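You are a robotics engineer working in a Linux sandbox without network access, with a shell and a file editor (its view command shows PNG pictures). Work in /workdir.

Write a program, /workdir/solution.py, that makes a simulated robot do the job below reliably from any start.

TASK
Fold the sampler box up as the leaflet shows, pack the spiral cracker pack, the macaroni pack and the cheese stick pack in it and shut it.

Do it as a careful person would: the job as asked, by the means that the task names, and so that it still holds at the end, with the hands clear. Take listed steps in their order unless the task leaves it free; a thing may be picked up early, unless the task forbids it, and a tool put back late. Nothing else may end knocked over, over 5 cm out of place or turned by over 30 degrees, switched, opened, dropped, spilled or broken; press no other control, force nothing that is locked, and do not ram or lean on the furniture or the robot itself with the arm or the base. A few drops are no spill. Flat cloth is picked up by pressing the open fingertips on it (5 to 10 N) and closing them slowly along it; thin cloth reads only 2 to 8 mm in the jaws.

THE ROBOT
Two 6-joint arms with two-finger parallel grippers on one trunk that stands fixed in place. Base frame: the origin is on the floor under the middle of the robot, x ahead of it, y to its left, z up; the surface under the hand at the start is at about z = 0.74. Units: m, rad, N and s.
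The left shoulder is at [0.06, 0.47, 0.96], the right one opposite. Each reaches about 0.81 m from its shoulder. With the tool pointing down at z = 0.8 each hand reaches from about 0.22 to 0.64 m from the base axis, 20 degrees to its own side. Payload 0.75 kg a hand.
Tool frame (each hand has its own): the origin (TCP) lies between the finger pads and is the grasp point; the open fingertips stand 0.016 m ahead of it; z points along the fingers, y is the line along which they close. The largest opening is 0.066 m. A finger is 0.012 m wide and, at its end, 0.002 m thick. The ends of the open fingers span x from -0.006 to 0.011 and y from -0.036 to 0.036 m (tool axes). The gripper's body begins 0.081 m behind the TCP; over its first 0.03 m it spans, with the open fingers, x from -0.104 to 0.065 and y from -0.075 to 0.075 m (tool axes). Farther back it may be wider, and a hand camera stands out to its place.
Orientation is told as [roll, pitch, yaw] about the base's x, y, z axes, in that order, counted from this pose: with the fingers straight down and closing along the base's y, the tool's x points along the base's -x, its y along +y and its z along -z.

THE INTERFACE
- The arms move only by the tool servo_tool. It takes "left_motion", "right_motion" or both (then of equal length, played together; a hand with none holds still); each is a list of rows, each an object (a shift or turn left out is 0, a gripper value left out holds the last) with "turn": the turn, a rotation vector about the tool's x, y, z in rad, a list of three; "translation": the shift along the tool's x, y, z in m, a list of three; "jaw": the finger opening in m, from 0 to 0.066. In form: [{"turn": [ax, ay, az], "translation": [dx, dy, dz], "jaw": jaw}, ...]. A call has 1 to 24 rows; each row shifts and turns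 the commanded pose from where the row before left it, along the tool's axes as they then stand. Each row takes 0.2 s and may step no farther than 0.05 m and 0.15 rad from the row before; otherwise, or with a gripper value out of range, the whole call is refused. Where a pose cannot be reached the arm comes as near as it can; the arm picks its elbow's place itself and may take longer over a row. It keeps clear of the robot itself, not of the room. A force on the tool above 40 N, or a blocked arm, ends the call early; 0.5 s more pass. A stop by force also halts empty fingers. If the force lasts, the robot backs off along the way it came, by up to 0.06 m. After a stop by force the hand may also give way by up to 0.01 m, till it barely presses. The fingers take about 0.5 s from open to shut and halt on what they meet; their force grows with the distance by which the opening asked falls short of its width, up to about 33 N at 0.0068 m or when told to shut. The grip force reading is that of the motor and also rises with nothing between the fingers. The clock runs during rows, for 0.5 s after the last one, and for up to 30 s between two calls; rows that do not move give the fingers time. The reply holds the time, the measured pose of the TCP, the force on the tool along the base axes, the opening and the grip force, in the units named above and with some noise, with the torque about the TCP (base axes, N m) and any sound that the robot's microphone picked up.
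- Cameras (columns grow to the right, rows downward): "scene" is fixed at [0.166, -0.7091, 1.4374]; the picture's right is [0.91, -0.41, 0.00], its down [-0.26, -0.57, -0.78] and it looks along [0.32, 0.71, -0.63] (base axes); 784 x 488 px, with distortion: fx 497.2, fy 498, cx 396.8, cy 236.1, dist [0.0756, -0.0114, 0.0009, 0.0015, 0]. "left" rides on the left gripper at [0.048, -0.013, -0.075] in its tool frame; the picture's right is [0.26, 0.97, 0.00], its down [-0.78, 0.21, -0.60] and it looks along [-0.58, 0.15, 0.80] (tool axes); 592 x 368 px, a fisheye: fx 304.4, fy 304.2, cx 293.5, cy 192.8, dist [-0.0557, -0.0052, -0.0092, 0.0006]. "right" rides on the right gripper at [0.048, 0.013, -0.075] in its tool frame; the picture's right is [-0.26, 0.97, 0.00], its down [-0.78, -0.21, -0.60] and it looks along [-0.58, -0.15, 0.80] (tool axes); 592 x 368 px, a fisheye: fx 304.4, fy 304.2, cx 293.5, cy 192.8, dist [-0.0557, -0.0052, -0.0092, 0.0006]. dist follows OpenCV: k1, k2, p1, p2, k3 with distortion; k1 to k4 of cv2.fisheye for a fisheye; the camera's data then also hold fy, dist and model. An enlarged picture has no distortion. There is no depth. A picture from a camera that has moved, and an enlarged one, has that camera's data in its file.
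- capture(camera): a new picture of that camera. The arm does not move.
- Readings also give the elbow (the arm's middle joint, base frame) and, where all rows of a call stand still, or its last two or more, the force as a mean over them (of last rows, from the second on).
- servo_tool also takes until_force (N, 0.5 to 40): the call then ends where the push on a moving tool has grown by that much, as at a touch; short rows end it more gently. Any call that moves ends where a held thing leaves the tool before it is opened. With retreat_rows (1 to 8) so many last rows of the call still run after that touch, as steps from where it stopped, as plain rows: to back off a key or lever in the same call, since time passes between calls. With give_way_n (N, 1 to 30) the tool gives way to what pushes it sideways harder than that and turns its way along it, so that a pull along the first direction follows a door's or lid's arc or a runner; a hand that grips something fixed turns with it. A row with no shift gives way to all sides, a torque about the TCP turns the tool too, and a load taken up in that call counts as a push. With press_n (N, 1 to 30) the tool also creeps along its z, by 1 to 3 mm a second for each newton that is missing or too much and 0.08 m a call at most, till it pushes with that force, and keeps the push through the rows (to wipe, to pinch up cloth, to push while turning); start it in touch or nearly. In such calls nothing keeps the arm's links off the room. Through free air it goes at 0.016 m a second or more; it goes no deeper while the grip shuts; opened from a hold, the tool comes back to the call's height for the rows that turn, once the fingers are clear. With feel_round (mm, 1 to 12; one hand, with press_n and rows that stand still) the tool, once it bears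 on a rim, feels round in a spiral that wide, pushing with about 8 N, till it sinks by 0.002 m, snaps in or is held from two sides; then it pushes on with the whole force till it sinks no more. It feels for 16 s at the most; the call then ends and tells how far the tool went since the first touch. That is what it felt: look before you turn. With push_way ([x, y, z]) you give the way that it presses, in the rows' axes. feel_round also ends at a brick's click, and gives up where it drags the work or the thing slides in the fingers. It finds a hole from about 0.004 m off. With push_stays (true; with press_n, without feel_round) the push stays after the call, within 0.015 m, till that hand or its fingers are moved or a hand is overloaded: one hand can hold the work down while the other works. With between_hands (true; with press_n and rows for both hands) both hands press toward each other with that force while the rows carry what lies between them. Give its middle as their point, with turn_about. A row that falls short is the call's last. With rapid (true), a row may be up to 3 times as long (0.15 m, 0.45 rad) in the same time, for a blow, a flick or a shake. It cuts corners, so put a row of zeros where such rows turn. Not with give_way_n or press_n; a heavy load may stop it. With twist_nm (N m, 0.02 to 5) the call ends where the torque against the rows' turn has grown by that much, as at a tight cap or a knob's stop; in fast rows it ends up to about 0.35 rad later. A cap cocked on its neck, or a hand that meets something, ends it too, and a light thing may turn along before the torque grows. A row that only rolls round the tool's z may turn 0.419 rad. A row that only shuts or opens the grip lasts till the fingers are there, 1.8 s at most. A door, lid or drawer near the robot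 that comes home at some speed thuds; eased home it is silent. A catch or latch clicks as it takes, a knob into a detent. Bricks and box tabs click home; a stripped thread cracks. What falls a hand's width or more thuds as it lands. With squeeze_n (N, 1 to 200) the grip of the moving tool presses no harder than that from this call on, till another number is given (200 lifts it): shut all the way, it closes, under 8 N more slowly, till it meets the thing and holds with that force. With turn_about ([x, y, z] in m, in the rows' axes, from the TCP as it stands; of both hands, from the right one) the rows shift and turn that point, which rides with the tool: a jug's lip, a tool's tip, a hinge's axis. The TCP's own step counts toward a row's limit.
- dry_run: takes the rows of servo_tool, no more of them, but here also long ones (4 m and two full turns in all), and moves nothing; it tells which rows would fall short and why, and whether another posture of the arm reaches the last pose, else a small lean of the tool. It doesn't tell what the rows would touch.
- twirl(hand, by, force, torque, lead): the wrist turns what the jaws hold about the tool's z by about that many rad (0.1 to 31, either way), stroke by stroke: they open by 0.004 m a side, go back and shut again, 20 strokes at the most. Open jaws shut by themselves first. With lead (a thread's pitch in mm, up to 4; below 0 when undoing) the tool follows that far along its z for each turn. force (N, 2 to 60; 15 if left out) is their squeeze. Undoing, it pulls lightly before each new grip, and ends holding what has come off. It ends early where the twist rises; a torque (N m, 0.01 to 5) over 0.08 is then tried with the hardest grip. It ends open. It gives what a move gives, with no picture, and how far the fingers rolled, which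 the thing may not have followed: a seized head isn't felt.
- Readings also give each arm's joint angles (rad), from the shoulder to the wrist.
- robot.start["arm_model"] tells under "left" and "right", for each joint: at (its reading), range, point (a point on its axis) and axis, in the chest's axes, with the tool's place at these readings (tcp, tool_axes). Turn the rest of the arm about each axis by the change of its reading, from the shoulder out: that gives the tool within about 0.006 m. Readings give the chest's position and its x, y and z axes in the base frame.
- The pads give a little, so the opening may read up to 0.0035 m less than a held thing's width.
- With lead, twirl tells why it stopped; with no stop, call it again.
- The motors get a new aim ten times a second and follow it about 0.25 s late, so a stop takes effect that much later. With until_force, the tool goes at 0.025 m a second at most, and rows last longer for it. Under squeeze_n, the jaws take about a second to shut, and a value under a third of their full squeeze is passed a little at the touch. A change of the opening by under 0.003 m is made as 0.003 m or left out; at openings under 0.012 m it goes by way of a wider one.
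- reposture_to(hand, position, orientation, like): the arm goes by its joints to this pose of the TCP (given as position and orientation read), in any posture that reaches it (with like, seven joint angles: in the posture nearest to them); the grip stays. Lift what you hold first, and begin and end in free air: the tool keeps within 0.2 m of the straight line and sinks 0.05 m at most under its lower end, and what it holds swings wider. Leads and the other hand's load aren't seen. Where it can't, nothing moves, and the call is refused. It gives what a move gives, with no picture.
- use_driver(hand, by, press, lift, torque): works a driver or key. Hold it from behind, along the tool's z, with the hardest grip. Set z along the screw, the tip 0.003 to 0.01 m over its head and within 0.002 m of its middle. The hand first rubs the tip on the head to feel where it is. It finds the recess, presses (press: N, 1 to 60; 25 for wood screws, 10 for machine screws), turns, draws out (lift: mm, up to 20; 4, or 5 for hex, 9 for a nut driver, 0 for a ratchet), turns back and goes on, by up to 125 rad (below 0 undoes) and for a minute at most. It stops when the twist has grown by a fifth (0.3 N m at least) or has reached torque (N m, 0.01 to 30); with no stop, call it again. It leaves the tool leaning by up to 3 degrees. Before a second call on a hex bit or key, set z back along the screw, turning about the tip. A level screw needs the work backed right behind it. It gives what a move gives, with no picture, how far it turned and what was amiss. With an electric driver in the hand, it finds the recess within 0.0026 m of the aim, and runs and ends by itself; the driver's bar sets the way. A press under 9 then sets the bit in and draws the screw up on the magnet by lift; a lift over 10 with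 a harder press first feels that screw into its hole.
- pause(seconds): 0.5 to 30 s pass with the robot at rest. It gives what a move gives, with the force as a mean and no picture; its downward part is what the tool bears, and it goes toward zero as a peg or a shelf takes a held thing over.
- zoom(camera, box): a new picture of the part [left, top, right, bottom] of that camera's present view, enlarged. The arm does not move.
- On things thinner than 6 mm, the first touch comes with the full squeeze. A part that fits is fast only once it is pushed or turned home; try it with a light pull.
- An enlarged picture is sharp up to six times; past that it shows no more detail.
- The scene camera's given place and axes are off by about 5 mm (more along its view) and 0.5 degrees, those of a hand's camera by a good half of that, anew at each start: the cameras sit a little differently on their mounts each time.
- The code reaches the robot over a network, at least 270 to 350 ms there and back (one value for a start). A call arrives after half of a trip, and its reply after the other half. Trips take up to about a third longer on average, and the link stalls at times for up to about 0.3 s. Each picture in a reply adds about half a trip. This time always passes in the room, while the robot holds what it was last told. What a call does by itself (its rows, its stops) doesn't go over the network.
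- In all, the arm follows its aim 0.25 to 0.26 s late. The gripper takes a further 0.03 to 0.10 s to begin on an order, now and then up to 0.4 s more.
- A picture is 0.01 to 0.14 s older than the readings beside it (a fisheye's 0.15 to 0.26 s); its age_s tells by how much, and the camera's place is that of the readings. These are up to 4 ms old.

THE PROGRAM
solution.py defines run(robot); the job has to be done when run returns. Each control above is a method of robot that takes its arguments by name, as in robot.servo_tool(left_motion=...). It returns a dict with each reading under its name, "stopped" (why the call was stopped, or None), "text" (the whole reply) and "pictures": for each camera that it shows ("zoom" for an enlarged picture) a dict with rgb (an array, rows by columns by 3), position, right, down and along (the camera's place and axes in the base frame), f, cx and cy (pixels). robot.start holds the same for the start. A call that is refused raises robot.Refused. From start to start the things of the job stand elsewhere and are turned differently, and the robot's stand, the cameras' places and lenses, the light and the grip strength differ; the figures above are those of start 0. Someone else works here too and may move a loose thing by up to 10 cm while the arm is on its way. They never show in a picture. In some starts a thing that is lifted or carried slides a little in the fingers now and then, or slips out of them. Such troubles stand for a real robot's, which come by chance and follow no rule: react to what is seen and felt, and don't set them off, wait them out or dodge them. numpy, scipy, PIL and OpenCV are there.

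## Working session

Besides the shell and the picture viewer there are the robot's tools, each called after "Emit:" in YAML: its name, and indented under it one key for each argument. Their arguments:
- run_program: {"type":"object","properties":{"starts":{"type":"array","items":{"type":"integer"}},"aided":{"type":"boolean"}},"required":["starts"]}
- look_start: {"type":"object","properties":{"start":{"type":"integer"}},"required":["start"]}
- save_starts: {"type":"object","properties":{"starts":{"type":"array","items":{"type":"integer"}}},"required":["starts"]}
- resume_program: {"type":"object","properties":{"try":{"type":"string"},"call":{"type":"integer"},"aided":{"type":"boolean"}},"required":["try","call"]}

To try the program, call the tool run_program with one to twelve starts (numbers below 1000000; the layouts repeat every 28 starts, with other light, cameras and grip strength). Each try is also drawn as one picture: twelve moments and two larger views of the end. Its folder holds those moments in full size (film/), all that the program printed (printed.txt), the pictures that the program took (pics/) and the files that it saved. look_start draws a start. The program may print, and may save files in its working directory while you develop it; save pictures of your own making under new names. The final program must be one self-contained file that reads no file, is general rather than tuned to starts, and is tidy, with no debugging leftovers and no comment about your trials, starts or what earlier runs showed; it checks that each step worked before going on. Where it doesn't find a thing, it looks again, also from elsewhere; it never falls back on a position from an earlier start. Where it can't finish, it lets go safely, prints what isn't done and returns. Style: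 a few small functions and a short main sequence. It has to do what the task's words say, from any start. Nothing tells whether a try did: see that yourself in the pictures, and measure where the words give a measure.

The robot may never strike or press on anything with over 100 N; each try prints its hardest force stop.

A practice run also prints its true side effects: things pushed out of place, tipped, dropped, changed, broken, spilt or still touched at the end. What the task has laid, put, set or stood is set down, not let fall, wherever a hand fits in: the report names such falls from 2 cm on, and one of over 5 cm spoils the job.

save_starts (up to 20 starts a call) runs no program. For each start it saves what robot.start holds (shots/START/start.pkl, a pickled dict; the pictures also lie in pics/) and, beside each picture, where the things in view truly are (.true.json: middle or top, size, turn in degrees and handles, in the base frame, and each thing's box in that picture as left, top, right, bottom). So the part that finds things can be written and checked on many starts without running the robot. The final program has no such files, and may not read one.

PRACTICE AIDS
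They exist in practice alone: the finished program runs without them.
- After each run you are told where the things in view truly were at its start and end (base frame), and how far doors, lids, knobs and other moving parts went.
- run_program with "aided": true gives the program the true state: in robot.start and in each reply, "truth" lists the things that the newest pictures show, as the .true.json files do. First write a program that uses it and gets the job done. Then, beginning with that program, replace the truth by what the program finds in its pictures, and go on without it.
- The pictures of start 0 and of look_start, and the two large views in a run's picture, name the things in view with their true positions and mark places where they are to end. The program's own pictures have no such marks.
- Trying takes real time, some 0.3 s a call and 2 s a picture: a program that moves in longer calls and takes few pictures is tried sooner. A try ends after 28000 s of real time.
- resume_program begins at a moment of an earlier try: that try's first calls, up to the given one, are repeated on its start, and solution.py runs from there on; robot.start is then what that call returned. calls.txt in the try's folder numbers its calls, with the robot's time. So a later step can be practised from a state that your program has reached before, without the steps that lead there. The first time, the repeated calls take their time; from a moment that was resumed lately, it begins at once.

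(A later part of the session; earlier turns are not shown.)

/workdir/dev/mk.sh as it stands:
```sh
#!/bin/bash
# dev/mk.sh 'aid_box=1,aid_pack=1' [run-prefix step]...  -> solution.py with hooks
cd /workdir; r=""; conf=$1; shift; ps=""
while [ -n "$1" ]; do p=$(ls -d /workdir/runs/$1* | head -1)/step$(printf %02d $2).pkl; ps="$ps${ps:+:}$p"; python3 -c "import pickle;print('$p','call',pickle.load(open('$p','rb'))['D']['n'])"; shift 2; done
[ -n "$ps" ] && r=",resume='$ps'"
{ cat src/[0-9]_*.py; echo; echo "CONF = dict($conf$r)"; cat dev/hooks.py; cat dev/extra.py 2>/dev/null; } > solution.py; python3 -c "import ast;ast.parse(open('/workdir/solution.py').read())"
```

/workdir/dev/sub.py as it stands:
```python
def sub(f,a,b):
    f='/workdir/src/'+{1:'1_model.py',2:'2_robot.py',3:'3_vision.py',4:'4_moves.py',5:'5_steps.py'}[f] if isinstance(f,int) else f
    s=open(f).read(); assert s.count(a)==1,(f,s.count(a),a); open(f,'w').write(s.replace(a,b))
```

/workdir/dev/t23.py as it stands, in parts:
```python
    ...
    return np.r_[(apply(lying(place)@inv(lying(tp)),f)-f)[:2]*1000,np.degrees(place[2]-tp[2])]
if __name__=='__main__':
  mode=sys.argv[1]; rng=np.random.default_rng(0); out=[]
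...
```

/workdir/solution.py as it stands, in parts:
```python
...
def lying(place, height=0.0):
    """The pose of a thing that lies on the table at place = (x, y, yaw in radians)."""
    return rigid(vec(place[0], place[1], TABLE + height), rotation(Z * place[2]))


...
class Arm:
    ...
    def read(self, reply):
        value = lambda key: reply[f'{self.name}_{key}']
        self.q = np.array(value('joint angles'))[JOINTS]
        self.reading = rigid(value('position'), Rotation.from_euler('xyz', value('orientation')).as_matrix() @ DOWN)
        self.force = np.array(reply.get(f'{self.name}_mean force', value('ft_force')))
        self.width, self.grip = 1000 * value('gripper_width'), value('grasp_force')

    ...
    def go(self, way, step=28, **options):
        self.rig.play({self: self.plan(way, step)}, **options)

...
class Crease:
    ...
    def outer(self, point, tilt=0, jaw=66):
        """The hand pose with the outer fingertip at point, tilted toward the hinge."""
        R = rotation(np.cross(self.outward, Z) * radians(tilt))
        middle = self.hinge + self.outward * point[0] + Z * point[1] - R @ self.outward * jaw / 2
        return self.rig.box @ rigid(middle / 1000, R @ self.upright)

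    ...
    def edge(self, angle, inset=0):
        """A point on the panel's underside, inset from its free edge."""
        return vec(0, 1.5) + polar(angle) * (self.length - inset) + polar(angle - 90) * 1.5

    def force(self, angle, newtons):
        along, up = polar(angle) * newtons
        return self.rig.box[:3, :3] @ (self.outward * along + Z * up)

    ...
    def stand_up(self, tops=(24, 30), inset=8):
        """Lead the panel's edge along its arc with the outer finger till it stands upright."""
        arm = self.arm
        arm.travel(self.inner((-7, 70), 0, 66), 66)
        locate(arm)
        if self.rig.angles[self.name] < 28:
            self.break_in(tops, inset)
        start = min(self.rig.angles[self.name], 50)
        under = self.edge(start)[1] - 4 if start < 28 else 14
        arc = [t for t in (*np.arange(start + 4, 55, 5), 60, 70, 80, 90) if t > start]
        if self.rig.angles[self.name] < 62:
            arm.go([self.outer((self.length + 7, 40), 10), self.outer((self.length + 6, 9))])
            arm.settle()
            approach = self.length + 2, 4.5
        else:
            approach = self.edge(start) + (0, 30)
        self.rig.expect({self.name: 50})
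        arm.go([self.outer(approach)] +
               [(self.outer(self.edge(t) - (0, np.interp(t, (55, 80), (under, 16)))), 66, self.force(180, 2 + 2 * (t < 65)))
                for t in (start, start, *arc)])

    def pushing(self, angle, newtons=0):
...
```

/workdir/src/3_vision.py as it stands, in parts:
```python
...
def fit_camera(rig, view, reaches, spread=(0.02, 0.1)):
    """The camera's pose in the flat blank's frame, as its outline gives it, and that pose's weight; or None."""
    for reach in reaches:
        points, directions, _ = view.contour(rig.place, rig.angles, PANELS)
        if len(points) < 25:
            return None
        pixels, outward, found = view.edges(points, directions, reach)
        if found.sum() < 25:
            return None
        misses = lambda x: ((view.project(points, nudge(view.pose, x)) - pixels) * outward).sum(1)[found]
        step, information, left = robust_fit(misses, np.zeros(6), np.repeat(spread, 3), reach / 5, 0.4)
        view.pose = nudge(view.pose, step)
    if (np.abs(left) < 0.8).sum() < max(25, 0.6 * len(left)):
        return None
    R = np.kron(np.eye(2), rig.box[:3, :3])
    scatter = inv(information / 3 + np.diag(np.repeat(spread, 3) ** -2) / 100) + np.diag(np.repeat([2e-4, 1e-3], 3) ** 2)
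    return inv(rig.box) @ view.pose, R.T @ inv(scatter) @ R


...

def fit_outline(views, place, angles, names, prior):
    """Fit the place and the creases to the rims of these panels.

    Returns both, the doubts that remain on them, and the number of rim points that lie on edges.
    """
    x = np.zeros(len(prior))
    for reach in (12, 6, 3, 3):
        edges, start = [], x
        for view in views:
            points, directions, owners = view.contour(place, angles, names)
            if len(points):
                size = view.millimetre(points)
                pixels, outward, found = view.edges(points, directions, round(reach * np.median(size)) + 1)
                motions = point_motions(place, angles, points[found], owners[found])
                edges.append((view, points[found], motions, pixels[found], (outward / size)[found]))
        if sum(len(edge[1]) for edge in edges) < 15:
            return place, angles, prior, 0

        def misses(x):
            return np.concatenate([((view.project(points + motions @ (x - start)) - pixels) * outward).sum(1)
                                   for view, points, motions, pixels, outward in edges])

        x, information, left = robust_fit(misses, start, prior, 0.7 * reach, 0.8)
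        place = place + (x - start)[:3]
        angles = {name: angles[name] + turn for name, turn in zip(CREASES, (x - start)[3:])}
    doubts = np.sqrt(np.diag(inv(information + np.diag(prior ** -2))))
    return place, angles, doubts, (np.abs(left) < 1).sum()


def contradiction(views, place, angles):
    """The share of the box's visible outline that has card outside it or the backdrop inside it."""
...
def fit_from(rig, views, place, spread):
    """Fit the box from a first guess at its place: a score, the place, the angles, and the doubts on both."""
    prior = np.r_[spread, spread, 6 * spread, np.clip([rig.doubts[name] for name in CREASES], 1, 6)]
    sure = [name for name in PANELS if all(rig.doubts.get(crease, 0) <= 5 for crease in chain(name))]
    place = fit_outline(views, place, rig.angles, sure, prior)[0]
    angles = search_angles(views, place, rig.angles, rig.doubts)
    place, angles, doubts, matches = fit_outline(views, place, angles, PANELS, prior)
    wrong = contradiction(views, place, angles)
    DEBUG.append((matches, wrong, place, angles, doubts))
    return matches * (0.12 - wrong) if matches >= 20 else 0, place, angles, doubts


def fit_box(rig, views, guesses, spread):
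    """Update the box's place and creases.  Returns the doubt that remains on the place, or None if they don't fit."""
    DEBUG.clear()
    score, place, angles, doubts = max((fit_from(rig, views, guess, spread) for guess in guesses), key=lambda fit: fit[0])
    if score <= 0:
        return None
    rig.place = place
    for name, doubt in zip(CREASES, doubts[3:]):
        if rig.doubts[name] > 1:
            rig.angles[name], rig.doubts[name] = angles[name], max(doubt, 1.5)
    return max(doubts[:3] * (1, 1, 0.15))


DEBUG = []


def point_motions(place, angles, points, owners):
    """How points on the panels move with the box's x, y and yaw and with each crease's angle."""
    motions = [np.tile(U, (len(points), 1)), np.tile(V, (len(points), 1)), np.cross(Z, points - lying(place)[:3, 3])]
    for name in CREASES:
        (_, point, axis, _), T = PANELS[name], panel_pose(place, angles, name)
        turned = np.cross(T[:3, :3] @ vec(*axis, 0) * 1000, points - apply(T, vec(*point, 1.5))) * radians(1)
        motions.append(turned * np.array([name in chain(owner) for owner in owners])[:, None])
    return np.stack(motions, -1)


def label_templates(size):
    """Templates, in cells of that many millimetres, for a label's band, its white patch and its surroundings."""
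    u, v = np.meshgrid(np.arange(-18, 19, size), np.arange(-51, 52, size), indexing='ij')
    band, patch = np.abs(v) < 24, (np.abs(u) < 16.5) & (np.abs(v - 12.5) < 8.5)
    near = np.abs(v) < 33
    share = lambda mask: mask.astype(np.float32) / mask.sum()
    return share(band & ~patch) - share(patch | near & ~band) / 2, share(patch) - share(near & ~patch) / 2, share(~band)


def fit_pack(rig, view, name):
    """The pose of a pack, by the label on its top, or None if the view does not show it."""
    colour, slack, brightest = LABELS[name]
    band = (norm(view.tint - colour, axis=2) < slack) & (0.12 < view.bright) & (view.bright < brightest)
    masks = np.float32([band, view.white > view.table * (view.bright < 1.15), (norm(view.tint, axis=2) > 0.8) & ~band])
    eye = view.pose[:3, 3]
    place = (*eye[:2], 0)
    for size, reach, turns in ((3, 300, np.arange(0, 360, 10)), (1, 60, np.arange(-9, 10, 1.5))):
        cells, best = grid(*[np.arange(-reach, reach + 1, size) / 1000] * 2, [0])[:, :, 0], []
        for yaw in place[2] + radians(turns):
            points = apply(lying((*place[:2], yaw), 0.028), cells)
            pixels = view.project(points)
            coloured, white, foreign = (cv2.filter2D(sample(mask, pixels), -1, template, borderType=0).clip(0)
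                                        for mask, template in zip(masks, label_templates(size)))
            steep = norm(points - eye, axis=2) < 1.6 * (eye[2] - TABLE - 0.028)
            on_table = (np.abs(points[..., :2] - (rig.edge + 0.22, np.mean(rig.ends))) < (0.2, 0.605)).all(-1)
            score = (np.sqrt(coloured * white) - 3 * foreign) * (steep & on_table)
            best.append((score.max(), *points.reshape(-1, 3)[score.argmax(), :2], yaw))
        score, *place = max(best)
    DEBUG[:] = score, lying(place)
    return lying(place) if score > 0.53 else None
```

```bash
cd /workdir && cat src/5_steps.py; cat dev/hooks.py; ls dev
```

```text
# ---------------------------------------------------------------------------------------------- the packs

def choose_grip(arm, source, goals, sideways):
    """The most upright grip on a pack that is in easy reach where it lies and at a goal, and that goal."""
    leans = grid(sideways, (0, 10, -10, 20, -20, 30, -30)).reshape(-1, 2)
    for u, v in sorted(leans, key=lambda angles: 3 * abs(angles[0]) + abs(angles[1])):
        for y in (U, -U):
            grip = rigid(Z * (12 + 0.3 * abs(u)) / 1000, axes(lean(u, v), y))
            fits = lambda T: all(arm.at_ease(moved(T @ grip, z), 0.02) is not None for z in (0, 70))
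            if fits(source):
                for goal in (goal @ rigid(np.zeros(3), spin(turn)) for goal in goals for turn in (0, 180)):
                    if fits(goal):
                        return grip, goal
    return None


def still_there(arm, name, slack):
    """Look at a pack anew and tell whether it lies about where it was last seen."""
    rig, last = arm.rig, arm.rig.packs[name]
    seen = fit_pack(rig, View(rig, arm), name)
    if seen is None:
        find_pack(rig, name)
        return False
    rig.packs[name] = seen @ rigid(np.zeros(3), spin(180 * (seen[:3, 0] @ last[:3, 0] < 0)))
    return norm(gap(rig.packs[name], last) * np.repeat((1, 0.1), 3)) < slack


def pick_up(rig, name, goals, sideways):
    """Grip a pack.  Returns the arm and its poses at the pack and at one of the goals, or None if out of reach."""
    for _ in range(6):
        arm = rig.left if rig.packs[name][1, 3] > 0 else rig.right
        lift(arm)
        park(arm.other)
        choice = choose_grip(arm, rig.packs[name], goals, sideways)
        if choice is None:
            return None
        grip, goal = choice
        at_pack = lambda: rig.packs[name] @ grip
        arm.travel(moved(at_pack(), 70), 50 if norm(gap(at_pack(), rig.box)[:2]) < 0.085 else 66)
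        if still_there(arm, name, 0.025):
            arm.go([moved(at_pack(), 28)])
            arm.settle()
            if still_there(arm, name, 0.009):
                arm.go([at_pack()])
                close_on(arm, [(at_pack(), 0)] * 6, 15, name, (25, 42))
                return arm, at_pack(), goal @ grip
    raise Trouble(f'the {name} keeps moving')


def set_down(arm, T):
    """Lower the held pack to T and open the fingers a little."""
    arm.go([moved(T, 15), T, T])
    arm.go([(T, arm.width + 5)] * 3)
    arm.load = None


def carry(arm, name, source, goal, into_box=False):
    """Take the held pack from source to goal and set it down; if that fails, put it back.  Returns where it went."""
    rig, box, pack = arm.rig, arm.rig.box, arm.rig.packs.pop(name)
    arm.load = apply(inv(source) @ pack, PACK_POINTS)
    try:
        arm.go([moved(source, 75)])
        require(arm.width > 25, f'the {name} slipped out of the fingers')
        arm.travel(moved(goal, 80))
        if into_box:
            locate(arm)
            goal = rig.box @ inv(box) @ goal
        arm.go([moved(goal, 55)])
        arm.settle()
        require(arm.width > 25, f'the {name} slipped out of the fingers')
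        set_down(arm, moved(goal, 1))
        pack = goal @ inv(source) @ pack
    except Trouble:
        if arm.width > 25:
            lift(arm)
            arm.travel(moved(source, 75))
            set_down(arm, moved(source, 1))
        raise
    finally:
        rig.packs[name], arm.load = pack, None
    return goal


def work_area(rig, goal):
    """Points of the table that the box sweeps on its way to goal, and that the hands need around it there."""
    places = [*np.linspace(rig.place, goal, 8), *(goal + grid((-0.03, 0.03), (-0.02, 0.02), [0]).reshape(-1, 3))]
    return np.vstack([box_points(place, rig.angles) for place in places])[:, :2]


def set_aside(rig, name, area):
    """Move a pack to the nearest free spot that is in easy reach."""
    here = rig.packs[name]
    side = np.sign(here[1, 3])
    spots = grid(rig.edge + np.arange(0.075, 0.37, 0.015), side * np.arange(0.2, 0.62, 0.015), [TABLE]).reshape(-1, 3)
    others = [apply(T, PACK_POINTS)[:, :2] for pack, T in rig.packs.items() if pack != name]
    free = ((cdist(spots[:, :2], area).min(1) > 0.09) & (cdist(spots[:, :2], np.vstack(others)).min(1) > 0.09) &
            (rig.ends[0] + 0.075 < spots[:, 1]) & (spots[:, 1] < rig.ends[1] - 0.075) & (rig.room(spots) > 0.11) &
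            (norm(spots[:, :2] - (0.06, 0.47 * side), axis=1) < 0.53) & (spots[:, 0] > 0.3))
    spots = sorted(spots[free], key=lambda spot: norm(spot - here[:3, 3]))[:12:2]
    held = pick_up(rig, name, [rigid(spot, here[:3, :3]) for spot in spots], (0, 8, -8, 16, -16, 24, -24))
    require(held, f'there is no way to move the {name}')
    arm, source, goal = held
    carry(arm, name, source, goal)
    arm.go([(moved(goal, 3), 60), moved(goal, 85)])
    find_pack(rig, name)


def clear_way(rig, goal):
    """Move the packs that lie in the box's way to goal."""
    area = work_area(rig, goal)
    for _ in range(7):
        gaps = {name: cdist(apply(T, PACK_POINTS)[:, :2], area).min() for name, T in rig.packs.items()}
        in_the_way = [name for name in sorted(gaps, key=gaps.get) if gaps[name] < 0.022 and name not in rig.packed]
        if not in_the_way:
            return
        set_aside(rig, in_the_way[0], area)
    raise Trouble('the packs stay in the way')


def push_outward(arm, T, out):
    """Tip the open hand inward and slide the pack that it stands over toward the side wall."""
    box = arm.rig.box
    upright = axes(lean(0, 18 * arm.side), U * np.sign(T[:3, 1] @ box[:3, 0]))

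    def pose(u, z, tilt, jaw):
        R = rotation(np.cross(upright[:, 2], out) * radians(tilt))
        return box @ rigid((out * u + vec(0, PACK_V, z) + R @ out * jaw / 2) / 1000, R @ upright), jaw

    arm.go([pose(14, 20, 12, 44), pose(14, 21, 25, 46), pose(30, 21, 25, 46), pose(30, 21, 25, 46),
            pose(24, 30, 25, 46), pose(20, 85, 15, 46)], 12)


def is_packed(rig, name):
    u, v, z = apply(inv(rig.box) @ rig.packs[name], PACK_POINTS).T * 1000
    return np.abs(u).max() < 84 and -80 < v.min() and v.max() < 66


def put_in(rig, name, slot):
    """Put a pack in the box: at its far side (slot 1), its near side (-1) or between them (0)."""
    bring_box(rig, inset=0.05, slack=2 if rig.packed else 1.3)
    find_pack(rig, name)
    if not is_packed(rig, name):
        goals = [rig.box @ rigid(vec(36 * slot, PACK_V, 3 if slot else 7) / 1000)]
        held = pick_up(rig, name, goals, [0])
        if held is None:
            set_aside(rig, name, work_area(rig, rig.place))
            held = pick_up(rig, name, goals, [0])
        require(held, f'the {name} is out of reach')
        arm, source, goal = held
        T = carry(arm, name, source, goal, into_box=True)
        if slot:
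            push_outward(arm, T, slot * U)
        else:
            arm.go([moved(T, 25), moved(T, 80)], 12)
        inspect(arm)
        find_pack(rig, name)
    require(is_packed(rig, name), f'the {name} does not lie in the box')
    rig.packed.add(name)


# ---------------------------------------------------------------------------------------------- the box

def find_packs(rig):
    for name in LABELS:
        if name not in rig.packs:
            find_pack(rig, name)


def fold_side(rig, end):
    name, out = f'{end} side', OUTWARD[end]
    make_room(rig, end, 0)
    hold(rig.right, -50, 20, 38)
    crease = Crease(rig.left, name, (86.5 * out, 45), out * U, 51.5, -U, 8.5)
    crease.stand_up()
    ears = {f'{end} front ear': -42, f'{end} back ear': -42}
    rig.expect({name: 94, **ears})
    rig.left.go([crease.pushing(t, 4) for t in np.linspace(105, 156, 6)])
    for force in (13, 16, 19, 22):
        rig.left.go([crease.pushing(156, force)] * 5)
        if crease.felt_angle() > 154:
            break
    rig.pause(6)
    crease.ease_back(156)
    check(rig.left, name, 94, (-10 * out, 50, 230), (50 * out, 10, 0))
    rig.expect(ears, 1)


def fold_ear(rig, end, wall):
    """Take an ear in the jaws and turn it about its crease."""
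    name, out, way = f'{end} {wall} ear', OUTWARD[end], 1 if wall == 'front' else -1
    arm = rig.left if wall == 'front' else rig.right
    bring_box(rig, *((0.372, 0.393) if end == 'far' else (0.378, 0.41)), toward=0.5 * way)
    hold(arm.other, -150 * way, 15)

    def at(angle, z=0):
        point = panel_point(name, {f'{end} side': 91, name: angle}, 118 * out, 120 * way, 1.5)
        return rig.pose(point + z * Z, lean(-6 * (end == 'far'), 7 * way), spin(angle * out * way) @ U * out * way)

    start = np.clip(rig.angles[name], -12, 90)
    arm.travel(at(start, 50), 62 if start < 45 else 30)
    locate(arm)
    arm.go([at(start)])
    rig.expect({name: 93})
    rig.expect({f'{end} side': 92.5}, 1)
    close_on(arm, [(at(start), 0)] * 4, 20, name)
    arm.go([at(angle) for angle in np.linspace(start, 159, int(160 - start) // 6 + 1)])
    rig.pause(6)
    require(arm.width > 1, f'the {name} slipped out of the fingers')
    arm.go([at(angle) for angle in np.linspace(159, 96, 11)] + [(at(96), 20)] * 3 + [at(96, 45)])
    check(arm, name, 93, (-80 * out, 20 * way, 190), (50 * out, 60 * way, 20))


def inner_point(front, bend, inset, z):
    """A point of the inner wall, with the front wall at one angle and the two creases above it bent by another."""
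    top = max(bend / 7, bend - 120)
    return panel_point('inner wall', {'front wall': front, 'wall top': top, 'inner wall': bend - top},
                       0, 188.4 - inset, z)


def raise_front(rig):
    """Stand the inner wall up and raise the front wall by it."""
    arm = rig.left
    bring_box(rig, inset=0.065, toward=0.4)
    hold(rig.right, -112, 25)
    crease = Crease(arm, 'inner wall', (0, 132.5), V, 55.9, V)
    crease.stand_up((32, 37), 4.5)
    crease.take_as_handle(lambda jaw: rig.pose(inner_point(0, 90, 16, 0), -Z, V, jaw), 20)
    at = lambda front, bend: rig.pose(inner_point(front, bend, 16, 1.5), lean(0, 90 - front - bend), V)
    rig.expect({'front wall': 50, 'inner wall': 30})
    arm.go([at(front, 90 - 0.75 * front) for front in np.linspace(0, 92, 13)])
    rig.pause(6)
    arm.go([at(front, 48.6 - 0.3 * front) for front in np.linspace(92, 54, 5)] + [(at(54, 32), 20)] * 3 +
           [moved(at(54, 32), 35)])
    check(arm, 'front wall', 52, (-150, 130, 170), (0, 80, 20))


def press_tabs_home(rig):
    """Press on the crest of the double wall while the hand that grips it works it down, till its tabs are home."""
    left, right = rig.arms
    rig.expect({'front wall': 90.5, 'wall top': 60, 'inner wall': 119}, 1.5)
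    on_crest, clicks = lambda: rig.pose((-55, 74, 57), lean(-22, -25), spin(315) @ V), rig.clicks
    lift(right)
    right.travel(moved(on_crest(), 70), 0)
    locate(right)
    crest, grip = on_crest(), left.tip()
    press(right, crest, 16)
    left.go([(grip, 0)] * 5, squeeze_n=5)
    bear(right, crest, 31)
    for _ in range(6):
        clicked = rig.clicks > clicks
        for squeeze, pull in ((3, 0), (10, 12), (200, 17)):
            left.go([(grip, 0, pull)] * 6, squeeze_n=squeeze)
        left.go([(left.tip(), 15)] * 2 + [(grip, 15)] * 2)
        if clicked:
            break
    right.go([right.tip(), crest @ rigid(-0.09 * Z)])
    require(rig.clicks > clicks, 'the tabs do not click home')


def roll_inner_wall(rig):
    """Roll the inner wall over the ears, squeeze the double wall and lock it with its tabs."""
    arm = rig.left
    bring_box(rig, inset=0.065, toward=0.4, slack=1.3)
    hold(rig.right, -112, 25)

    def inside(front, bend, slant, outside=None, inset=18, off=0):
        point = inner_point(front, bend, inset, -1.5 - off) + 45 * U
        jaw = (outside - point[1]) / np.cos(radians(slant)) if outside else 56
        return rig.pose(point, lean(0, slant), V, -jaw), jaw

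    def outside(front, off=0):
        return rig.pose(panel_point('front wall', {'front wall': front}, 45, 124, -off), lean(0, 45), V, 66), 66

    if rig.angles['wall top'] + rig.angles['inner wall'] < 65:
        way = [inside(52, 32, 25, off=14), inside(52, 32, 25), inside(70, 48, 25), inside(85, 70, 25),
               inside(90, 90, 25, 98), inside(90, 105, 25, 90)]
    else:
        way = [outside(45, 20), outside(55), outside(75), outside(91)]
    arm.travel(moved(way[0][0], 50), way[0][1])
    locate(arm)
    try:
        arm.go(way + [inside(90, 120, 22, 85)], 12)
        wall = rig.pose((45, 83.5, 20), lean(10, 0), V, 10)
        arm.go([inside(90, 135, 18, 84, 16), inside(90, 150, 12, 84, 14), inside(90, 165, 5, 84, 14), (wall, 12)] +
               [(wall, 0)] * 3, 5, squeeze_n=200)
        for _ in range(4):
            arm.go([(arm.tip(), 0, 3)] * 6)
            if arm.width < 10.5:
                break
        require(7 < arm.width < 14, 'the fingers do not hold the double wall')
        press_tabs_home(rig)
    except Trouble:
        rig.expect({'front wall': 50, 'inner wall': 70})
        rig.expect({'wall top': 38}, 5)
        arm.go([(arm.tip(), jaw) for jaw in (20, 35, 50, 66, 66)] + [moved(arm.tip(), 70, 15 * V)])
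        raise
    park(rig.right)
    arm.go([(arm.tip(), jaw) for jaw in (20, 40, 40)] + [moved(arm.tip(), 70)], squeeze_n=200)
    rig.expect({'wall top': 90, 'inner wall': 90}, 1.5)
    rig.expect({'front wall': 89.5})


def lock_front(rig):
    """Lock the double front wall.  It stays upright only when its tabs are home."""
    if rig.angles['front wall'] < 80:
        roll_inner_wall(rig)
    check(rig.left, 'front wall', 90, (0, 20, 230), (0, 30, 0), 12)
    rig.expect(dict.fromkeys(('front wall', 'wall top', 'inner wall', 'far front ear', 'near front ear'), 90), 0)
    rig.expect(dict.fromkeys(('far side', 'near side'), 91.5), 0)


def fold_back_and_flap(rig):
    """Raise the back wall by the flap, then lay the lid back, which folds the flap in."""
    arm = rig.right
    bring_box(rig, toward=-0.5)
    hold(rig.left, -10, 20, 66)
    crease = Crease(arm, 'flap', (0, -285.6), -V, 42.9, V)
    crease.stand_up()
    point = lambda back, flap, z: panel_point('flap', {'back wall': back, 'flap': flap}, 0, -312.5, z)
    crease.take_as_handle(lambda jaw: rig.pose(point(0, 90, 0), -Z, V, -jaw), 15)

    def at(back, flap):
        along, up = polar(back) * back / 30
        return rig.pose(point(back, flap, 1.5) + (0, -along, up), lean(0, back + flap - 90), V)

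    rig.expect({'back wall': 4, 'flap': 56})
    arm.go([at(back, 90 - back) for back in np.linspace(0, 90, 18)])
    require(arm.width > 1, 'the flap slipped out of the fingers')
    arm.go([at(back, 100 - back / 0.9) for back in np.linspace(90, 0, 18)])
    rig.pause(6)
    arm.go([at(0, flap) for flap in (90, 80, 70)] + [(at(0, 70), 30)] * 3 + [moved(at(0, 70), 60, -15 * V)])
    check(arm, 'flap', 56, (-60, -290, 220), (0, -220, 0))


def fold_wing(rig, end):
    name, out = f'{end} wing', OUTWARD[end]
    make_room(rig, end, 0.8)
    hold(rig.left, -126, 25)
    crease = Crease(rig.right, name, (82 * out, -232), out * U, 43.3, U, 5.7)
    crease.stand_up((24, 27))
< truncated lines 341-384 >

def tuck_flap(rig):
    """Push the lid over with one hand while the other sweeps its flap in behind the front wall."""
    left, right = rig.arms
    steady_box(rig)

    def sweeping(v, z, slant, newtons=0):
        return rig.pose((0, v, z), lean(0, slant), -U), None, rig.box[:3, 1] * -newtons

    back, lid = max(6, rig.angles['back wall'] - 14), np.clip(rig.angles['lid'] - 5, 0, 45)
    start = behind_lid(rig, back, lid)
    clear = moved(start, 15, -60 * V)
    right.travel(moved(clear, 90), 0)
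    rig.expect({'back wall': 89, 'lid': 92, 'flap': 88})
    right.go([clear, moved(start, 0, -35 * V), start])
    right.go([behind_lid(rig, angle, lid) for angle in np.linspace(back, 90, 12)] +
             [behind_lid(rig, 90, angle) for angle in np.linspace(lid, 50, 8)])
    left.holds = None
    left.go([left.tip(), sweeping(80, 62, 35), sweeping(108, 64, 18)])
    right.go([behind_lid(rig, 90, angle) for angle in np.linspace(50, 72, 5)])
    require(gap(right.tip(), behind_lid(rig, 90, 72))[2] < 0.025, 'the wings do not go into the box')
    left.settle()
    right.settle()
    for ways in (np.linspace((100, 65, 18, 71), (66, 65, 18, 63), 8)[[*range(8), 7, 7]],
                 np.linspace((66, 65, 18, 65), (68, 60, 26, 74), 6), np.linspace((68, 60, 26, 76), (74, 60, 32, 82), 4)):
        rig.play({left: left.plan([sweeping(v, z, slant, 2.5) for v, z, slant, _ in ways]),
                  right: right.plan([behind_lid(rig, 90, angle) for *_, angle in ways])})
    caught = lambda: gap(right.tip(), behind_lid(rig, 90, 82))[2] > 0.009
    for v in (64, 59, 54):
        if caught():  # the flap stands on the wall's crest
            left.go([sweeping(v, 60, 32, 2.5)] * 3 + [sweeping(74, 60, 32)] * 3, 5)
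    require(not caught(), 'the flap does not go in')
    left.go([sweeping(85, 62, 32), sweeping(115, 100, 32)])


def shut_lid(rig):
    arm, slope = rig.right, lambda: 180 - rig.angles['back wall'] - rig.angles['lid']
    if slope() > 12:
        tuck_flap(rig)
    else:
        arm.travel(behind_lid(rig, 90, 70), 0)
    down = behind_lid(rig, 90, 90, -0.5)
    arm.go([behind_lid(rig, 90, 85), down, down])
    require(gap(arm.tip(), down)[2] < 0.012, 'the lid does not go down')
    arm.settle()
    rig.pause(6)
    park(arm)
    rig.expect({'back wall': 89, 'lid': 92})
    inspect(rig.left, (-130, 30, 190), (0, 10, 30))
    require(slope() < 4, f'the lid stands open by {slope():.0f} degrees')


def withdraw(rig):
    """Let go of whatever the hands hold and take them clear."""
    for arm in sorted(rig.arms, key=lambda arm: arm.holds is not None):
        here = arm.tip()
        if here[2, 3] < 0.96:
            arm.go([here] + [(here, min(66, arm.width + 20) if arm.holds is None else None)] * 4)
            arm.go([here @ rigid(-0.04 * Z)])
        park(arm)


def persist(rig, step, *arguments):
    """Try a step till it has worked, letting go and looking afresh after each failure."""
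    for attempt in range(6):
        try:
            if attempt:
                withdraw(rig)
            if attempt and step is not survey:
                inspect(rig.left)
            return step(rig, *arguments)
        except Trouble:
            if attempt == 5:
                raise


STEPS = [
    ('find the blank', survey),
    ('find the packs', find_packs),
    *[(f'fold the {end} side up', fold_side, end) for end in OUTWARD],
    *[(f'fold the {end} {wall} ear in', fold_ear, end, wall) for wall in ('front', 'back') for end in OUTWARD],
    ('raise the front wall', raise_front),
    ('roll the inner wall over', lock_front),
    ('fold the back wall and the flap', fold_back_and_flap),
    *[(f'fold the {end} wing in', fold_wing, end) for end in OUTWARD],
    *[(f'put the {name} in', put_in, name, slot) for name, slot in zip(LABELS, (1, -1, 0))],
    ('raise the lid', raise_lid),
    ('shut the lid', shut_lid),
]


def run(robot):
    rig, to_do = Rig(robot), list(STEPS)
    try:
        while to_do:
            persist(rig, *to_do[0][1:])
            del to_do[0]
        print('The box is folded, packed and shut.')
    except (Trouble, robot.Refused) as trouble:
        print(f'Stopped: {trouble}. Not done:', '; '.join(what for what, *_ in to_do))
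    with suppress(Trouble, robot.Refused):
        withdraw(rig)


# ================================================================ DEV HOOKS (not part of the final program)
import sys as _sys, pickle as _pickle, time as _time, os as _os
np.set_printoptions(precision=3, suppress=True, linewidth=200)
D = dict(n=0, truth={}, seen={}, gauge=None, time=0, views=[], t0=_time.time(), step='')
def log(*a, f='log.txt'):
    with open(f, 'a') as o: print(*a, file=o)
    if f == 'log.txt': log(*a, f='moves.txt')
def _name(n):
    return n.replace('sampler box ', '').replace('left ', 'far ').replace('right ', 'near ').replace('lid wing', 'wing').replace('lid flap', 'flap')
SHORT = {'far side':'F','near side':'N','far front ear':'Ff','near front ear':'Nf','far back ear':'Fb','near back ear':'Nb','front wall':'front','wall top':'top','inner wall':'inner','back wall':'back','lid':'lid','far wing':'Fw','near wing':'Nw','flap':'flap'}
class Proxy:
    def __init__(s, robot): s.robot, s.start, s.Refused = robot, robot.start, robot.Refused; s.note(robot.start)
    def note(s, r):
        D['time'] = r.get('time_s', D['time']); D['now'] = set(); D['text'] = r.get('text', '')
        for t in r.get('truth') or []:
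            n = _name(t['name']); o = D['truth'].get(n)
            if o and 'centre' in o and 'centre' in t and n not in SHORT and norm(vec(*o['centre']) - t['centre']) > 0.015 and not any(k in caller(4) for k in ('carry', 'drag', 'push_outward')): log('  MOVED', D['n'], n, caller(3), np.round(o['centre'], 3), np.round(t['centre'], 3), round(t['yaw'] - o['yaw']), 'seen at', D['seen'][n])
        for t in r.get('truth') or []: n = _name(t['name']); D['truth'][n] = t; D['seen'][n] = D['n']; D['now'].add(n)
    def __getattr__(s, k):
        def call(**kw):
            r = getattr(s.robot, k)(**kw); D['n'] += 1; s.note(r)
            if r.get('stopped') or 'short' in r.get('text', ''):
                log('  STOP', D['n'], caller(2), (r['stopped'] or r['text'][max(0, r['text'].find('out of reach')):])[:150], f='moves.txt'); log(D['n'], r['text'], kw, f='stops.txt')
            return r
        return call
def t_angles(): return {n: D['truth'][n]['now'] for n in SHORT if n in D['now']}
def t_place(raw=False):
    t = {n: D['truth'][n] for n in D['now']}
    if 'sampler box' not in t: return None
    b = t['sampler box']; c = vec(*b['centre'][:2]); y = radians((b['yaw'] + 360) % 360 - 180); ys = []
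    for k in ('lid', 'front wall', 'inner wall', 'back wall', 'flap', 'wall top'):
        if k in t: d = vec(*t[k]['centre'][:2]) - c; d *= np.sign(d @ vec(-np.sin(y), np.cos(y))); ys.append((np.arctan2(-d[0], d[1]), d @ d))
    ys.append((y, 0.06 ** 2)); y = np.average([a for a, _ in ys], weights=[w for _, w in ys])
    if raw or D['gauge'] is None: return vec(*c, y)
    T = D['gauge'] @ lying((*c, y)); return vec(*T[:2, 3], np.arctan2(T[1, 0], T[0, 0]))
def t_pack(name):
    if name not in D['now']: return None
    t = D['truth'][name]; return D['gauge'] @ lying((*t['centre'][:2], radians(t['yaw'])), t['foot_top_z'][0] - TABLE)
def s_angles(a): return ' '.join(f'{SHORT[n]}={a[n]:.0f}' for n in SHORT if n in a and abs(a[n]) >= 1)
def s_place(p): return '-' if p is None else f'({p[0]*1000:.0f},{p[1]*1000:.0f},{np.degrees(p[2]):.1f})'
def caller(n=2, skip=('note', 'call', 'go', 'play', 'persist', 'run', '_play', '_play2', '_fit_box', '_fit_pack', '_init', '__init__', '<dictcomp>', '<listcomp>', 'require', 'plan')):
    f = _sys._getframe(1); names = []
    while f and len(names) < n:
        if f.f_code.co_name not in skip: names.append(f.f_code.co_name + (':%d' % f.f_lineno if not names else ''))
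        f = f.f_back
    return '<'.join(names)
def s_arm(arm):
    if arm.rig.place is None: return ''
    B = inv(arm.rig.box); p = (B @ arm.tip())[:3, 3] * 1000; e = p - (B @ arm.tip(arm.aim))[:3, 3] * 1000
    return f"{arm.name[0]}[{p[0]:.0f} {p[1]:.0f} {p[2]:.0f}] e[{e[0]:.0f} {e[1]:.0f} {e[2]:.0f}] F[{' '.join('%.0f' % f for f in B[:3, :3] @ arm.force)}] w{arm.width:.1f} g{arm.grip:.0f}"
play_, fit_box_, fit_pack_, init_, pause_ = Rig.play, fit_box, fit_pack, View.__init__, Rig.pause
def _play(rig, plans, **kw):
    try: play_(rig, plans, **kw)
    finally:
        heard = D['text'].split('heard')[1][:30].replace('\n', ' ') if 'heard' in D['text'] else ''
        log(D['n'], caller(), *map(s_arm, plans), '|', s_angles(t_angles()), s_place(t_place()), heard, f='moves.txt')
        if 'left the tool' in D['text'] or 'thud' in heard: log('  !', D['n'], caller(), D['text'][:120].replace('\n', ' '), heard)
def _init(view, rig, arm=None):
    init_(view, rig, arm); view.n = D['n']
    D['views'].append(dict(n=D['n'], step=D['step'], who=caller(3), arm=arm and arm.name, lens={k: v for k, v in view.lens.items() if k != 'rgb'}, q=arm and view.q, mount=arm and view.mount, pose=view.pose, colour=view.colour,
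        place=rig.place, angles=dict(rig.angles), doubts=dict(rig.doubts), packs=dict(rig.packs), truth={n: D['truth'][n] for n in D['now']}, t_place=t_place(), gauge=D['gauge'],
        qs=[a.q for a in rig.arms], widths=[a.width for a in rig.arms], room=(rig.edge, rig.ends, rig.leaflet)))
def _fit_box(rig, views, guesses, spread):
    before, loose = rig.place, [n for n in CREASES if rig.doubts[n] > 4]; expected = dict(rig.angles); doubt = fit_box_(rig, views, guesses, spread); tp, ta = t_place(), t_angles(); ok = doubt is not None
    v = views[-1]; f = v.pose[:3, 3] + v.pose[:3, 2] * (v.pose[2, 3] - TABLE) / max(0.5, -v.pose[2, 2])
    err = None if tp is None else np.r_[(apply(rig.box @ inv(lying(tp)), f) - f)[:2] * 1000, np.degrees(rig.place[2] - tp[2])]
    off = [n for n in ta if abs(rig.angles[n] - ta[n]) > 8 and rig.doubts[n] <= 4]
    text = ' '.join(f"{SHORT[n]}={rig.angles[n]:.0f}{'?' if rig.doubts[n] > 4 else ''}/{'%.0f' % ta[n] if n in ta else '-'}" for n in SHORT if n in loose or n in off)
    big = err is not None and np.abs(err * (1, 1, 2)).max() > 3.5
    log('  fit', D['n'], caller(2), f'{doubt * 1000:.1f}' if ok else 'FAIL', ' '.join(f'm{d[0]} w{d[1]:.2f}' for d in DEBUG), 'err', None if err is None else np.round(err, 1), text, f='log.txt' if not ok or big or off and spread > 0.005 else 'moves.txt')
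    if CONF.get('aid_box'):
        if tp is not None and (not ok or big): rig.place = tp
        for n in ta:
            if n in off or not ok and n in loose: rig.angles[n] = ta[n]
        return doubt if ok else 0.001
    return doubt
def _fit_pack(rig, view, name):
    got, true = fit_pack_(rig, view, name), t_pack(name)
    if true is not None and got is not None:
        e = gap(got, true); log('  pack', D['n'], name[:6], caller(1), 'err', np.round(e[:3] * 1000, 1), round((np.degrees(e[5]) + 90) % 180 - 90, 1), f'{DEBUG[0]:.2f}', f='log.txt' if norm(e[:2]) > 0.008 else 'moves.txt')
    if true is not None and rig.place is not None and norm(true[:2, 3] - rig.place[:2]) < 0.12:
        T = inv(rig.box) @ true; log('  in box', name[:6], np.round(T[:3, 3] * 1000), round(np.degrees(np.arctan2(T[1, 0], T[0, 0]))), 'tilt', D['truth'][name].get('tilt'), 'seen' if got is not None else 'UNSEEN', f='moves.txt')
    return true if CONF.get('aid_pack') else got
Rig.play, fit_box, fit_pack, View.__init__ = _play, _fit_box, _fit_pack, _init
def _save(rig, number):
    state = dict(rig={k: v for k, v in rig.__dict__.items() if k not in ('robot', 'left', 'right', 'arms')}, arms=[{k: v for k, v in a.__dict__.items() if k != 'rig'} for a in rig.arms],
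                 D={k: D[k] for k in ('n', 'gauge')}, number=number)
    _pickle.dump(state, open(f'step{number:02d}.pkl', 'wb')); _pickle.dump(D['views'], open('views.pkl', 'wb'))
def _load(robot, path):
    qs = np.array([np.array(robot.start[f'{n}_joint angles'])[JOINTS] for n in ('left', 'right')])
    state = min((_pickle.load(open(p, 'rb')) for p in path.split(':')), key=lambda s: norm(qs - [a['q'] for a in s['arms']])); rig = Rig.__new__(Rig); rig.__dict__.update(state['rig']); rig.robot = robot; rig.arms = []
    for d in state['arms']: a = Arm.__new__(Arm); a.__dict__.update(d); a.rig = rig; rig.arms.append(a)
    rig.__dict__.setdefault('clicks', 0); rig.__dict__.setdefault('packed', set())
    if not hasattr(rig, 'doubts'): rig.angles.pop('base'); rig.doubts = {n: 1.5 * (abs(rig.angles[n]) > 0.5) for n in CREASES}
    for a in rig.arms:
        if a.limits.shape != (2, 6): a.limits = (a.limits + (0.05, -0.05)).T; a.limits[0, 2] = 0.3
    rig.left, rig.right = rig.arms; D.update(state['D']); return rig, state['number']
def _traced(step):
    def traced(rig, *a):
        try: return step(rig, *a)
        except Trouble as e:
            import traceback; tb = traceback.extract_tb(_sys.exc_info()[2])
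            log('  TROUBLE', D['n'], e, '<'.join(f'{f.name}:{f.lineno}' for f in tb[::-1] if f.name not in ('require', 'play', '_play', 'go', 'traced'))[:90], '|', s_angles(t_angles()))
            if CONF.get('stop'): raise SystemError
            raise
        finally:
            if step.__name__ == 'survey' and t_place(True) is not None and rig.place is not None:
                D['gauge'] = None; tp = t_place(True); D['gauge'] = rig.box @ inv(lying(tp))
                log('  gauge', np.round((rig.place - tp) * (1000, 1000, 57.3), 1), 'edge', np.round(rig.edge, 3), np.round(rig.ends, 2), np.round(rig.leaflet, 3))
    return traced
for _k, (_what, _step, *_a) in enumerate(STEPS):
    STEPS[_k] = (_what, _traced(_step), *_a)
survey = STEPS[0][1]
def run(robot):
    robot = Proxy(robot); first = 0
    if CONF.get('resume'): rig, first = _load(robot, CONF['resume'])
    else: rig = Rig(robot)
    try:
        for number, (what, step, *arguments) in list(enumerate(STEPS))[first:CONF.get('until')]:
            _save(rig, number); D['step'] = what
            log(f"{number} {what} @{D['n']} t={D['time']:.0f} real={_time.time() - D['t0']:.0f}", s_angles(t_angles()), s_place(t_place()))
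            persist(rig, step, *arguments)
        _save(rig, number + 1)
        if not CONF.get('until'): withdraw(rig); print('done')
        log(f"END @{D['n']} t={D['time']:.0f} real={_time.time() - D['t0']:.0f}", s_angles(t_angles()), s_place(t_place()))
    except (Trouble, robot.Refused, SystemError) as e:
        log('STOPPED', D['n'], e); print('stopped', e)
    finally: _pickle.dump(D['views'], open('views.pkl', 'wb'))
L.py
b.sh
col.py
core.py
e1.py
e2.py
e3.py
extra_slip.py
fa.sh
fake.py
fake2.py
g.sh
hooks.py
l.sh
lib0.py
lib1.py
m.py
m.sh
mk.sh
reach.py
rect.py
smoke.py
src_062
src_064
src_073
steps.py
steps_054.py
sub.py
t1.py
t10.py
t11.py
t12.py
t13.py
t14.py
t15.py
t16.py
t17.py
t18.py
t19.py
t2.py
t20.py
t21.py
t22.py
t23.py
t24.py
t25.py
t26.py
t27.py
t28.py
t29.py
t3.py
t30.py
t31.py
t32.py
t4.py
t5.py
t6.py
t7.py
t8.py
t9.py
v.py
```

```bash
cd /workdir && sed -n 335,388p src/5_steps.py; cat dev/sub.py; awk 'length>120 {print FILENAME": "FNR": "length}' src/*.py
```

```text
def fold_wing(rig, end):
    name, out = f'{end} wing', OUTWARD[end]
    make_room(rig, end, 0.8)
    hold(rig.left, -126, 25)
    crease = Crease(rig.right, name, (82 * out, -232), out * U, 43.3, U, 5.7)
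    crease.stand_up((24, 27))
    rig.expect({name: 96})
    rig.expect({'back wall': 1}, 3)
    rig.right.go([crease.pushing(t, np.interp(t, (105, 175), (3, 9))) for t in (*np.linspace(105, 175, 7), 175)])
    rig.pause(1.1)
    crease.ease_back(170)
    check(rig.right, name, 96, (-10 * out, -240, 230), (40 * out, -190, 0))


def steady_box(rig):
    """Press on the front wall, so that the box does not tip while its lid comes up."""
    hold(rig.left, 77, 35, z=55, force=16)


def raise_lid(rig):
    """Swing the lid up by its near wing, so that it stays high enough for a finger to get behind it."""
    arm = rig.right
    bring_box(rig, slack=2.5)
    steady_box(rig)

    def at(back, z=0):
        wing = folded('near wing', {'back wall': back, 'near wing': np.interp(back, (0, 30), (95, 101))})
        normal, fingers = wing[:3, 2], lean(0, 0.56 * back - 25)
        return rig.pose(apply(wing, vec(-112, -205, 1.5)) + z * Z, unit(fingers - normal * (fingers @ normal)), normal)

    start = np.clip(rig.angles['back wall'] - 2, 2, 20)
    arm.travel(at(start, 50), 36)
    locate(arm)
    arm.go([at(start)])
    rig.expect({'back wall': 20})
    close_on(arm, [(at(start), 0)] * 4, 8, 'near wing')
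    arm.go([at(back) for back in np.linspace(start, 72, 13)])
    arm.settle(2)
    rig.pause(5)
    arm.go([at(back) for back in np.linspace(72, 36, 6)] + [(at(36), 24)] * 3 + [moved(at(36), 50, 30 * V)])
    arm.go([moved(arm.tip(), 40)])
    inspect(arm, (-130, -220, 300), (0, -130, 40))
    require(rig.angles['back wall'] > 8, 'the lid falls flat again')


def behind_lid(rig, back, lid, off=0):
    """The pose of the shut fingers on the outside of the lid, near its free edge."""
    reach, slant = (np.interp(back + lid, (6, 30), ends) for ends in ((267, 252), (45, 55)))
    point = panel_point('lid', {'back wall': back, 'lid': lid}, 0, -reach, -3 - off)
    return rig.pose(point, lean(0, 0.17 * lid - slant), U)


def tuck_flap(rig):
    """Push the lid over with one hand while the other sweeps its flap in behind the front wall."""
def sub(f,a,b):
    f='/workdir/src/'+{1:'1_model.py',2:'2_robot.py',3:'3_vision.py',4:'4_moves.py',5:'5_steps.py'}[f] if isinstance(f,int) else f
    s=open(f).read(); assert s.count(a)==1,(f,s.count(a),a); open(f,'w').write(s.replace(a,b))
src/3_vision.py: 236: 121
src/3_vision.py: 336: 122
src/4_moves.py: 332: 124
src/5_steps.py: 410: 121
```

```bash
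cd /workdir && cp -r src dev/src_076 && grep -n "src/" dev/*.py dev/*.sh | grep -v "^dev/sub.py" | head -20; grep -ln DEBUG dev/*.py
```

```text
dev/fake2.py:1:# offline kinematic check of src/*.py: python3 dev/fake2.py [-v] [-x X] starts...
dev/fake2.py:4:src=''.join(open(f).read() for f in sorted(glob.glob('/workdir/src/[0-9]_*.py')))
dev/v.py:3:src = ''.join(open(f).read() for f in sorted(glob.glob('/workdir/src/[0-9]_*.py')))
dev/fa.sh:2:cd /workdir; cat src/[0-9]_*.py > /tmp/sol.py
dev/mk.sh:6:{ cat src/[0-9]_*.py; echo; echo "CONF = dict($conf$r)"; cat dev/hooks.py; cat dev/extra.py 2>/dev/null; } > solution.py; python3 -c "import ast;ast.parse(open('/workdir/solution.py').read())"
dev/hooks.py
dev/t17.py
dev/t19.py
dev/t23.py
dev/t25.py
dev/t28.py
dev/t29.py
dev/t30.py
dev/t31.py
dev/t32.py
```

```bash
cd /workdir && python3 - <<'E'
import sys; sys.path.insert(0,'dev')
from sub import sub
sub(3,"""    wrong = contradiction(views, place, angles)
    DEBUG.append((matches, wrong, place, angles, doubts))
""","""    wrong = contradiction(views, place, angles)
""")
sub(3,"""    DEBUG.clear()
    score, place, angles, doubts = max((fit_from(rig, views, guess, spread) for guess in guesses), key=lambda fit: fit[0])
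""","""    fits = [fit_from(rig, views, guess, spread) for guess in guesses]
    score, place, angles, doubts = max(fits, key=lambda fit: fit[0])
""")
sub(3,"""DEBUG = []


""","")
sub(3,"""    DEBUG[:] = score, lying(place)
""","")
sub(3,"""    scatter = inv(information / 3 + np.diag(np.repeat(spread, 3) ** -2) / 100) + np.diag(np.repeat([2e-4, 1e-3], 3) ** 2)
""","""    scatter = inv(information / 3 + np.diag(np.repeat(spread, 3) ** -2) / 100) + np.diag(np.repeat([4e-8, 1e-6], 3))
""")
sub(4,"""        arm.go([self.outer(approach)] +
               [(self.outer(self.edge(t) - (0, np.interp(t, (55, 80), (under, 16)))), 66, self.force(180, 2 + 2 * (t < 65)))
                for t in (start, start, *arc)])
""","""        leading = lambda t: self.outer(self.edge(t) - (0, np.interp(t, (55, 80), (under, 16))))
        arm.go([self.outer(approach)] +
               [(leading(t), 66, self.force(180, 4 if t < 65 else 2)) for t in (start, start, *arc)])
""")
sub(5,"""                 np.linspace((66, 65, 18, 65), (68, 60, 26, 74), 6), np.linspace((68, 60, 26, 76), (74, 60, 32, 82), 4)):
""","""                 np.linspace((66, 65, 18, 65), (68, 60, 26, 74), 6),
                 np.linspace((68, 60, 26, 76), (74, 60, 32, 82), 4)):
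""")
# point_motions before fit_outline
s=open('src/3_vision.py').read()
i=s.index('def point_motions'); j=s.index('def label_templates'); blk=s[i:j]; s=s[:i]+s[j:]
k=s.index('def fit_outline'); s=s[:k]+blk+s[k:]
open('src/3_vision.py','w').write(s)
E
cat > dev/devsrc.py <<'E'
# the source with the DEBUG taps that the dev tools read
import glob
def text():
    s = ''.join(open(f).read() for f in sorted(glob.glob('/workdir/src/[0-9]_*.py')))
    for a, b in (("    return matches * (0.12 - wrong)", "    DEBUG.append((matches, wrong, place, angles, doubts))\n"),
                 ("    fits = [fit_from(rig", "    DEBUG.clear()\n"),
                 ("    return lying(place) if score >", "    DEBUG[:] = score, lying(place)\n")):
        assert s.count(a) == 1, a
        s = s.replace(a, b + a)
    return s + '\nDEBUG = []\n'
if __name__ == '__main__': print(text())
E
sed -i 's#{ cat src/\[0-9\]_\*.py; echo;#{ python3 dev/devsrc.py; echo;#' dev/mk.sh
python3 - <<'E'
s=open('/workdir/dev/v.py').read()
s=s.replace("src = ''.join(open(f).read() for f in sorted(glob.glob('/workdir/src/[0-9]_*.py')))","import sys as _s; _s.path.insert(0,'/workdir/dev'); import devsrc; src = devsrc.text()")
open('/workdir/dev/v.py','w').write(s)
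E
cat > dev/final.sh <<'E'
#!/bin/bash
cd /workdir; cat src/[0-9]_*.py > solution.py; python3 -c "import ast;ast.parse(open('/workdir/solution.py').read())"; awk 'length>120 {print "long: "FNR}' solution.py; grep -n "DEBUG\|open(" solution.py; wc -l solution.py; md5sum solution.py
E
chmod +x dev/final.sh; dev/mk.sh 'aid_box=0,aid_pack=0' && python3 dev/smoke.py | tail -3; python3 dev/fake2.py 2 9 | tail; dev/final.sh; cat dev/smoke.py
```

```text
stopped enough
START 2
    place [0.382 0.034 0.   ] edge 0.255
    put the spiral cracker pack in | lift:998<look<find_pack llim=0.069
  robot 896s calls 303 pics 76 cpu 7s
START 9
    place [0.382 0.034 0.   ] edge 0.255
    put the spiral cracker pack in | lift:998<look<find_pack llim=0.068
  robot 898s calls 302 pics 76 cpu 7s
1688 solution.py
9a6efcc42c25baaa2f8aff2039ccf63e  solution.py
# replays the start's reply: only checks that the code runs as far as it can
import pickle,glob,json,os,runpy,sys
os.makedirs('/tmp/smoke',exist_ok=True); os.chdir('/tmp/smoke'); os.system('rm -f *.txt')
st=pickle.load(open('/workdir/shots/0/start.pkl','rb')); T={}
for f in glob.glob('/workdir/shots/0/pics/*.true.json'):
    d=json.load(open(f)); d=d if isinstance(d,list) else d.get('things',d)
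    for t in d: T[t['name']]=t
st['truth']=list(T.values()); st['stopped']=None; st['text']=''
class R:
    start=st; n=0
    class Refused(Exception): pass
    def capture(s,**k): return s.servo_tool()
    def pause(s,**k): return st
    def servo_tool(s,**k):
        s.n+=1
        if s.n>30: raise s.Refused('enough')
        return st
runpy.run_path('/workdir/solution.py')['run'](R())
```

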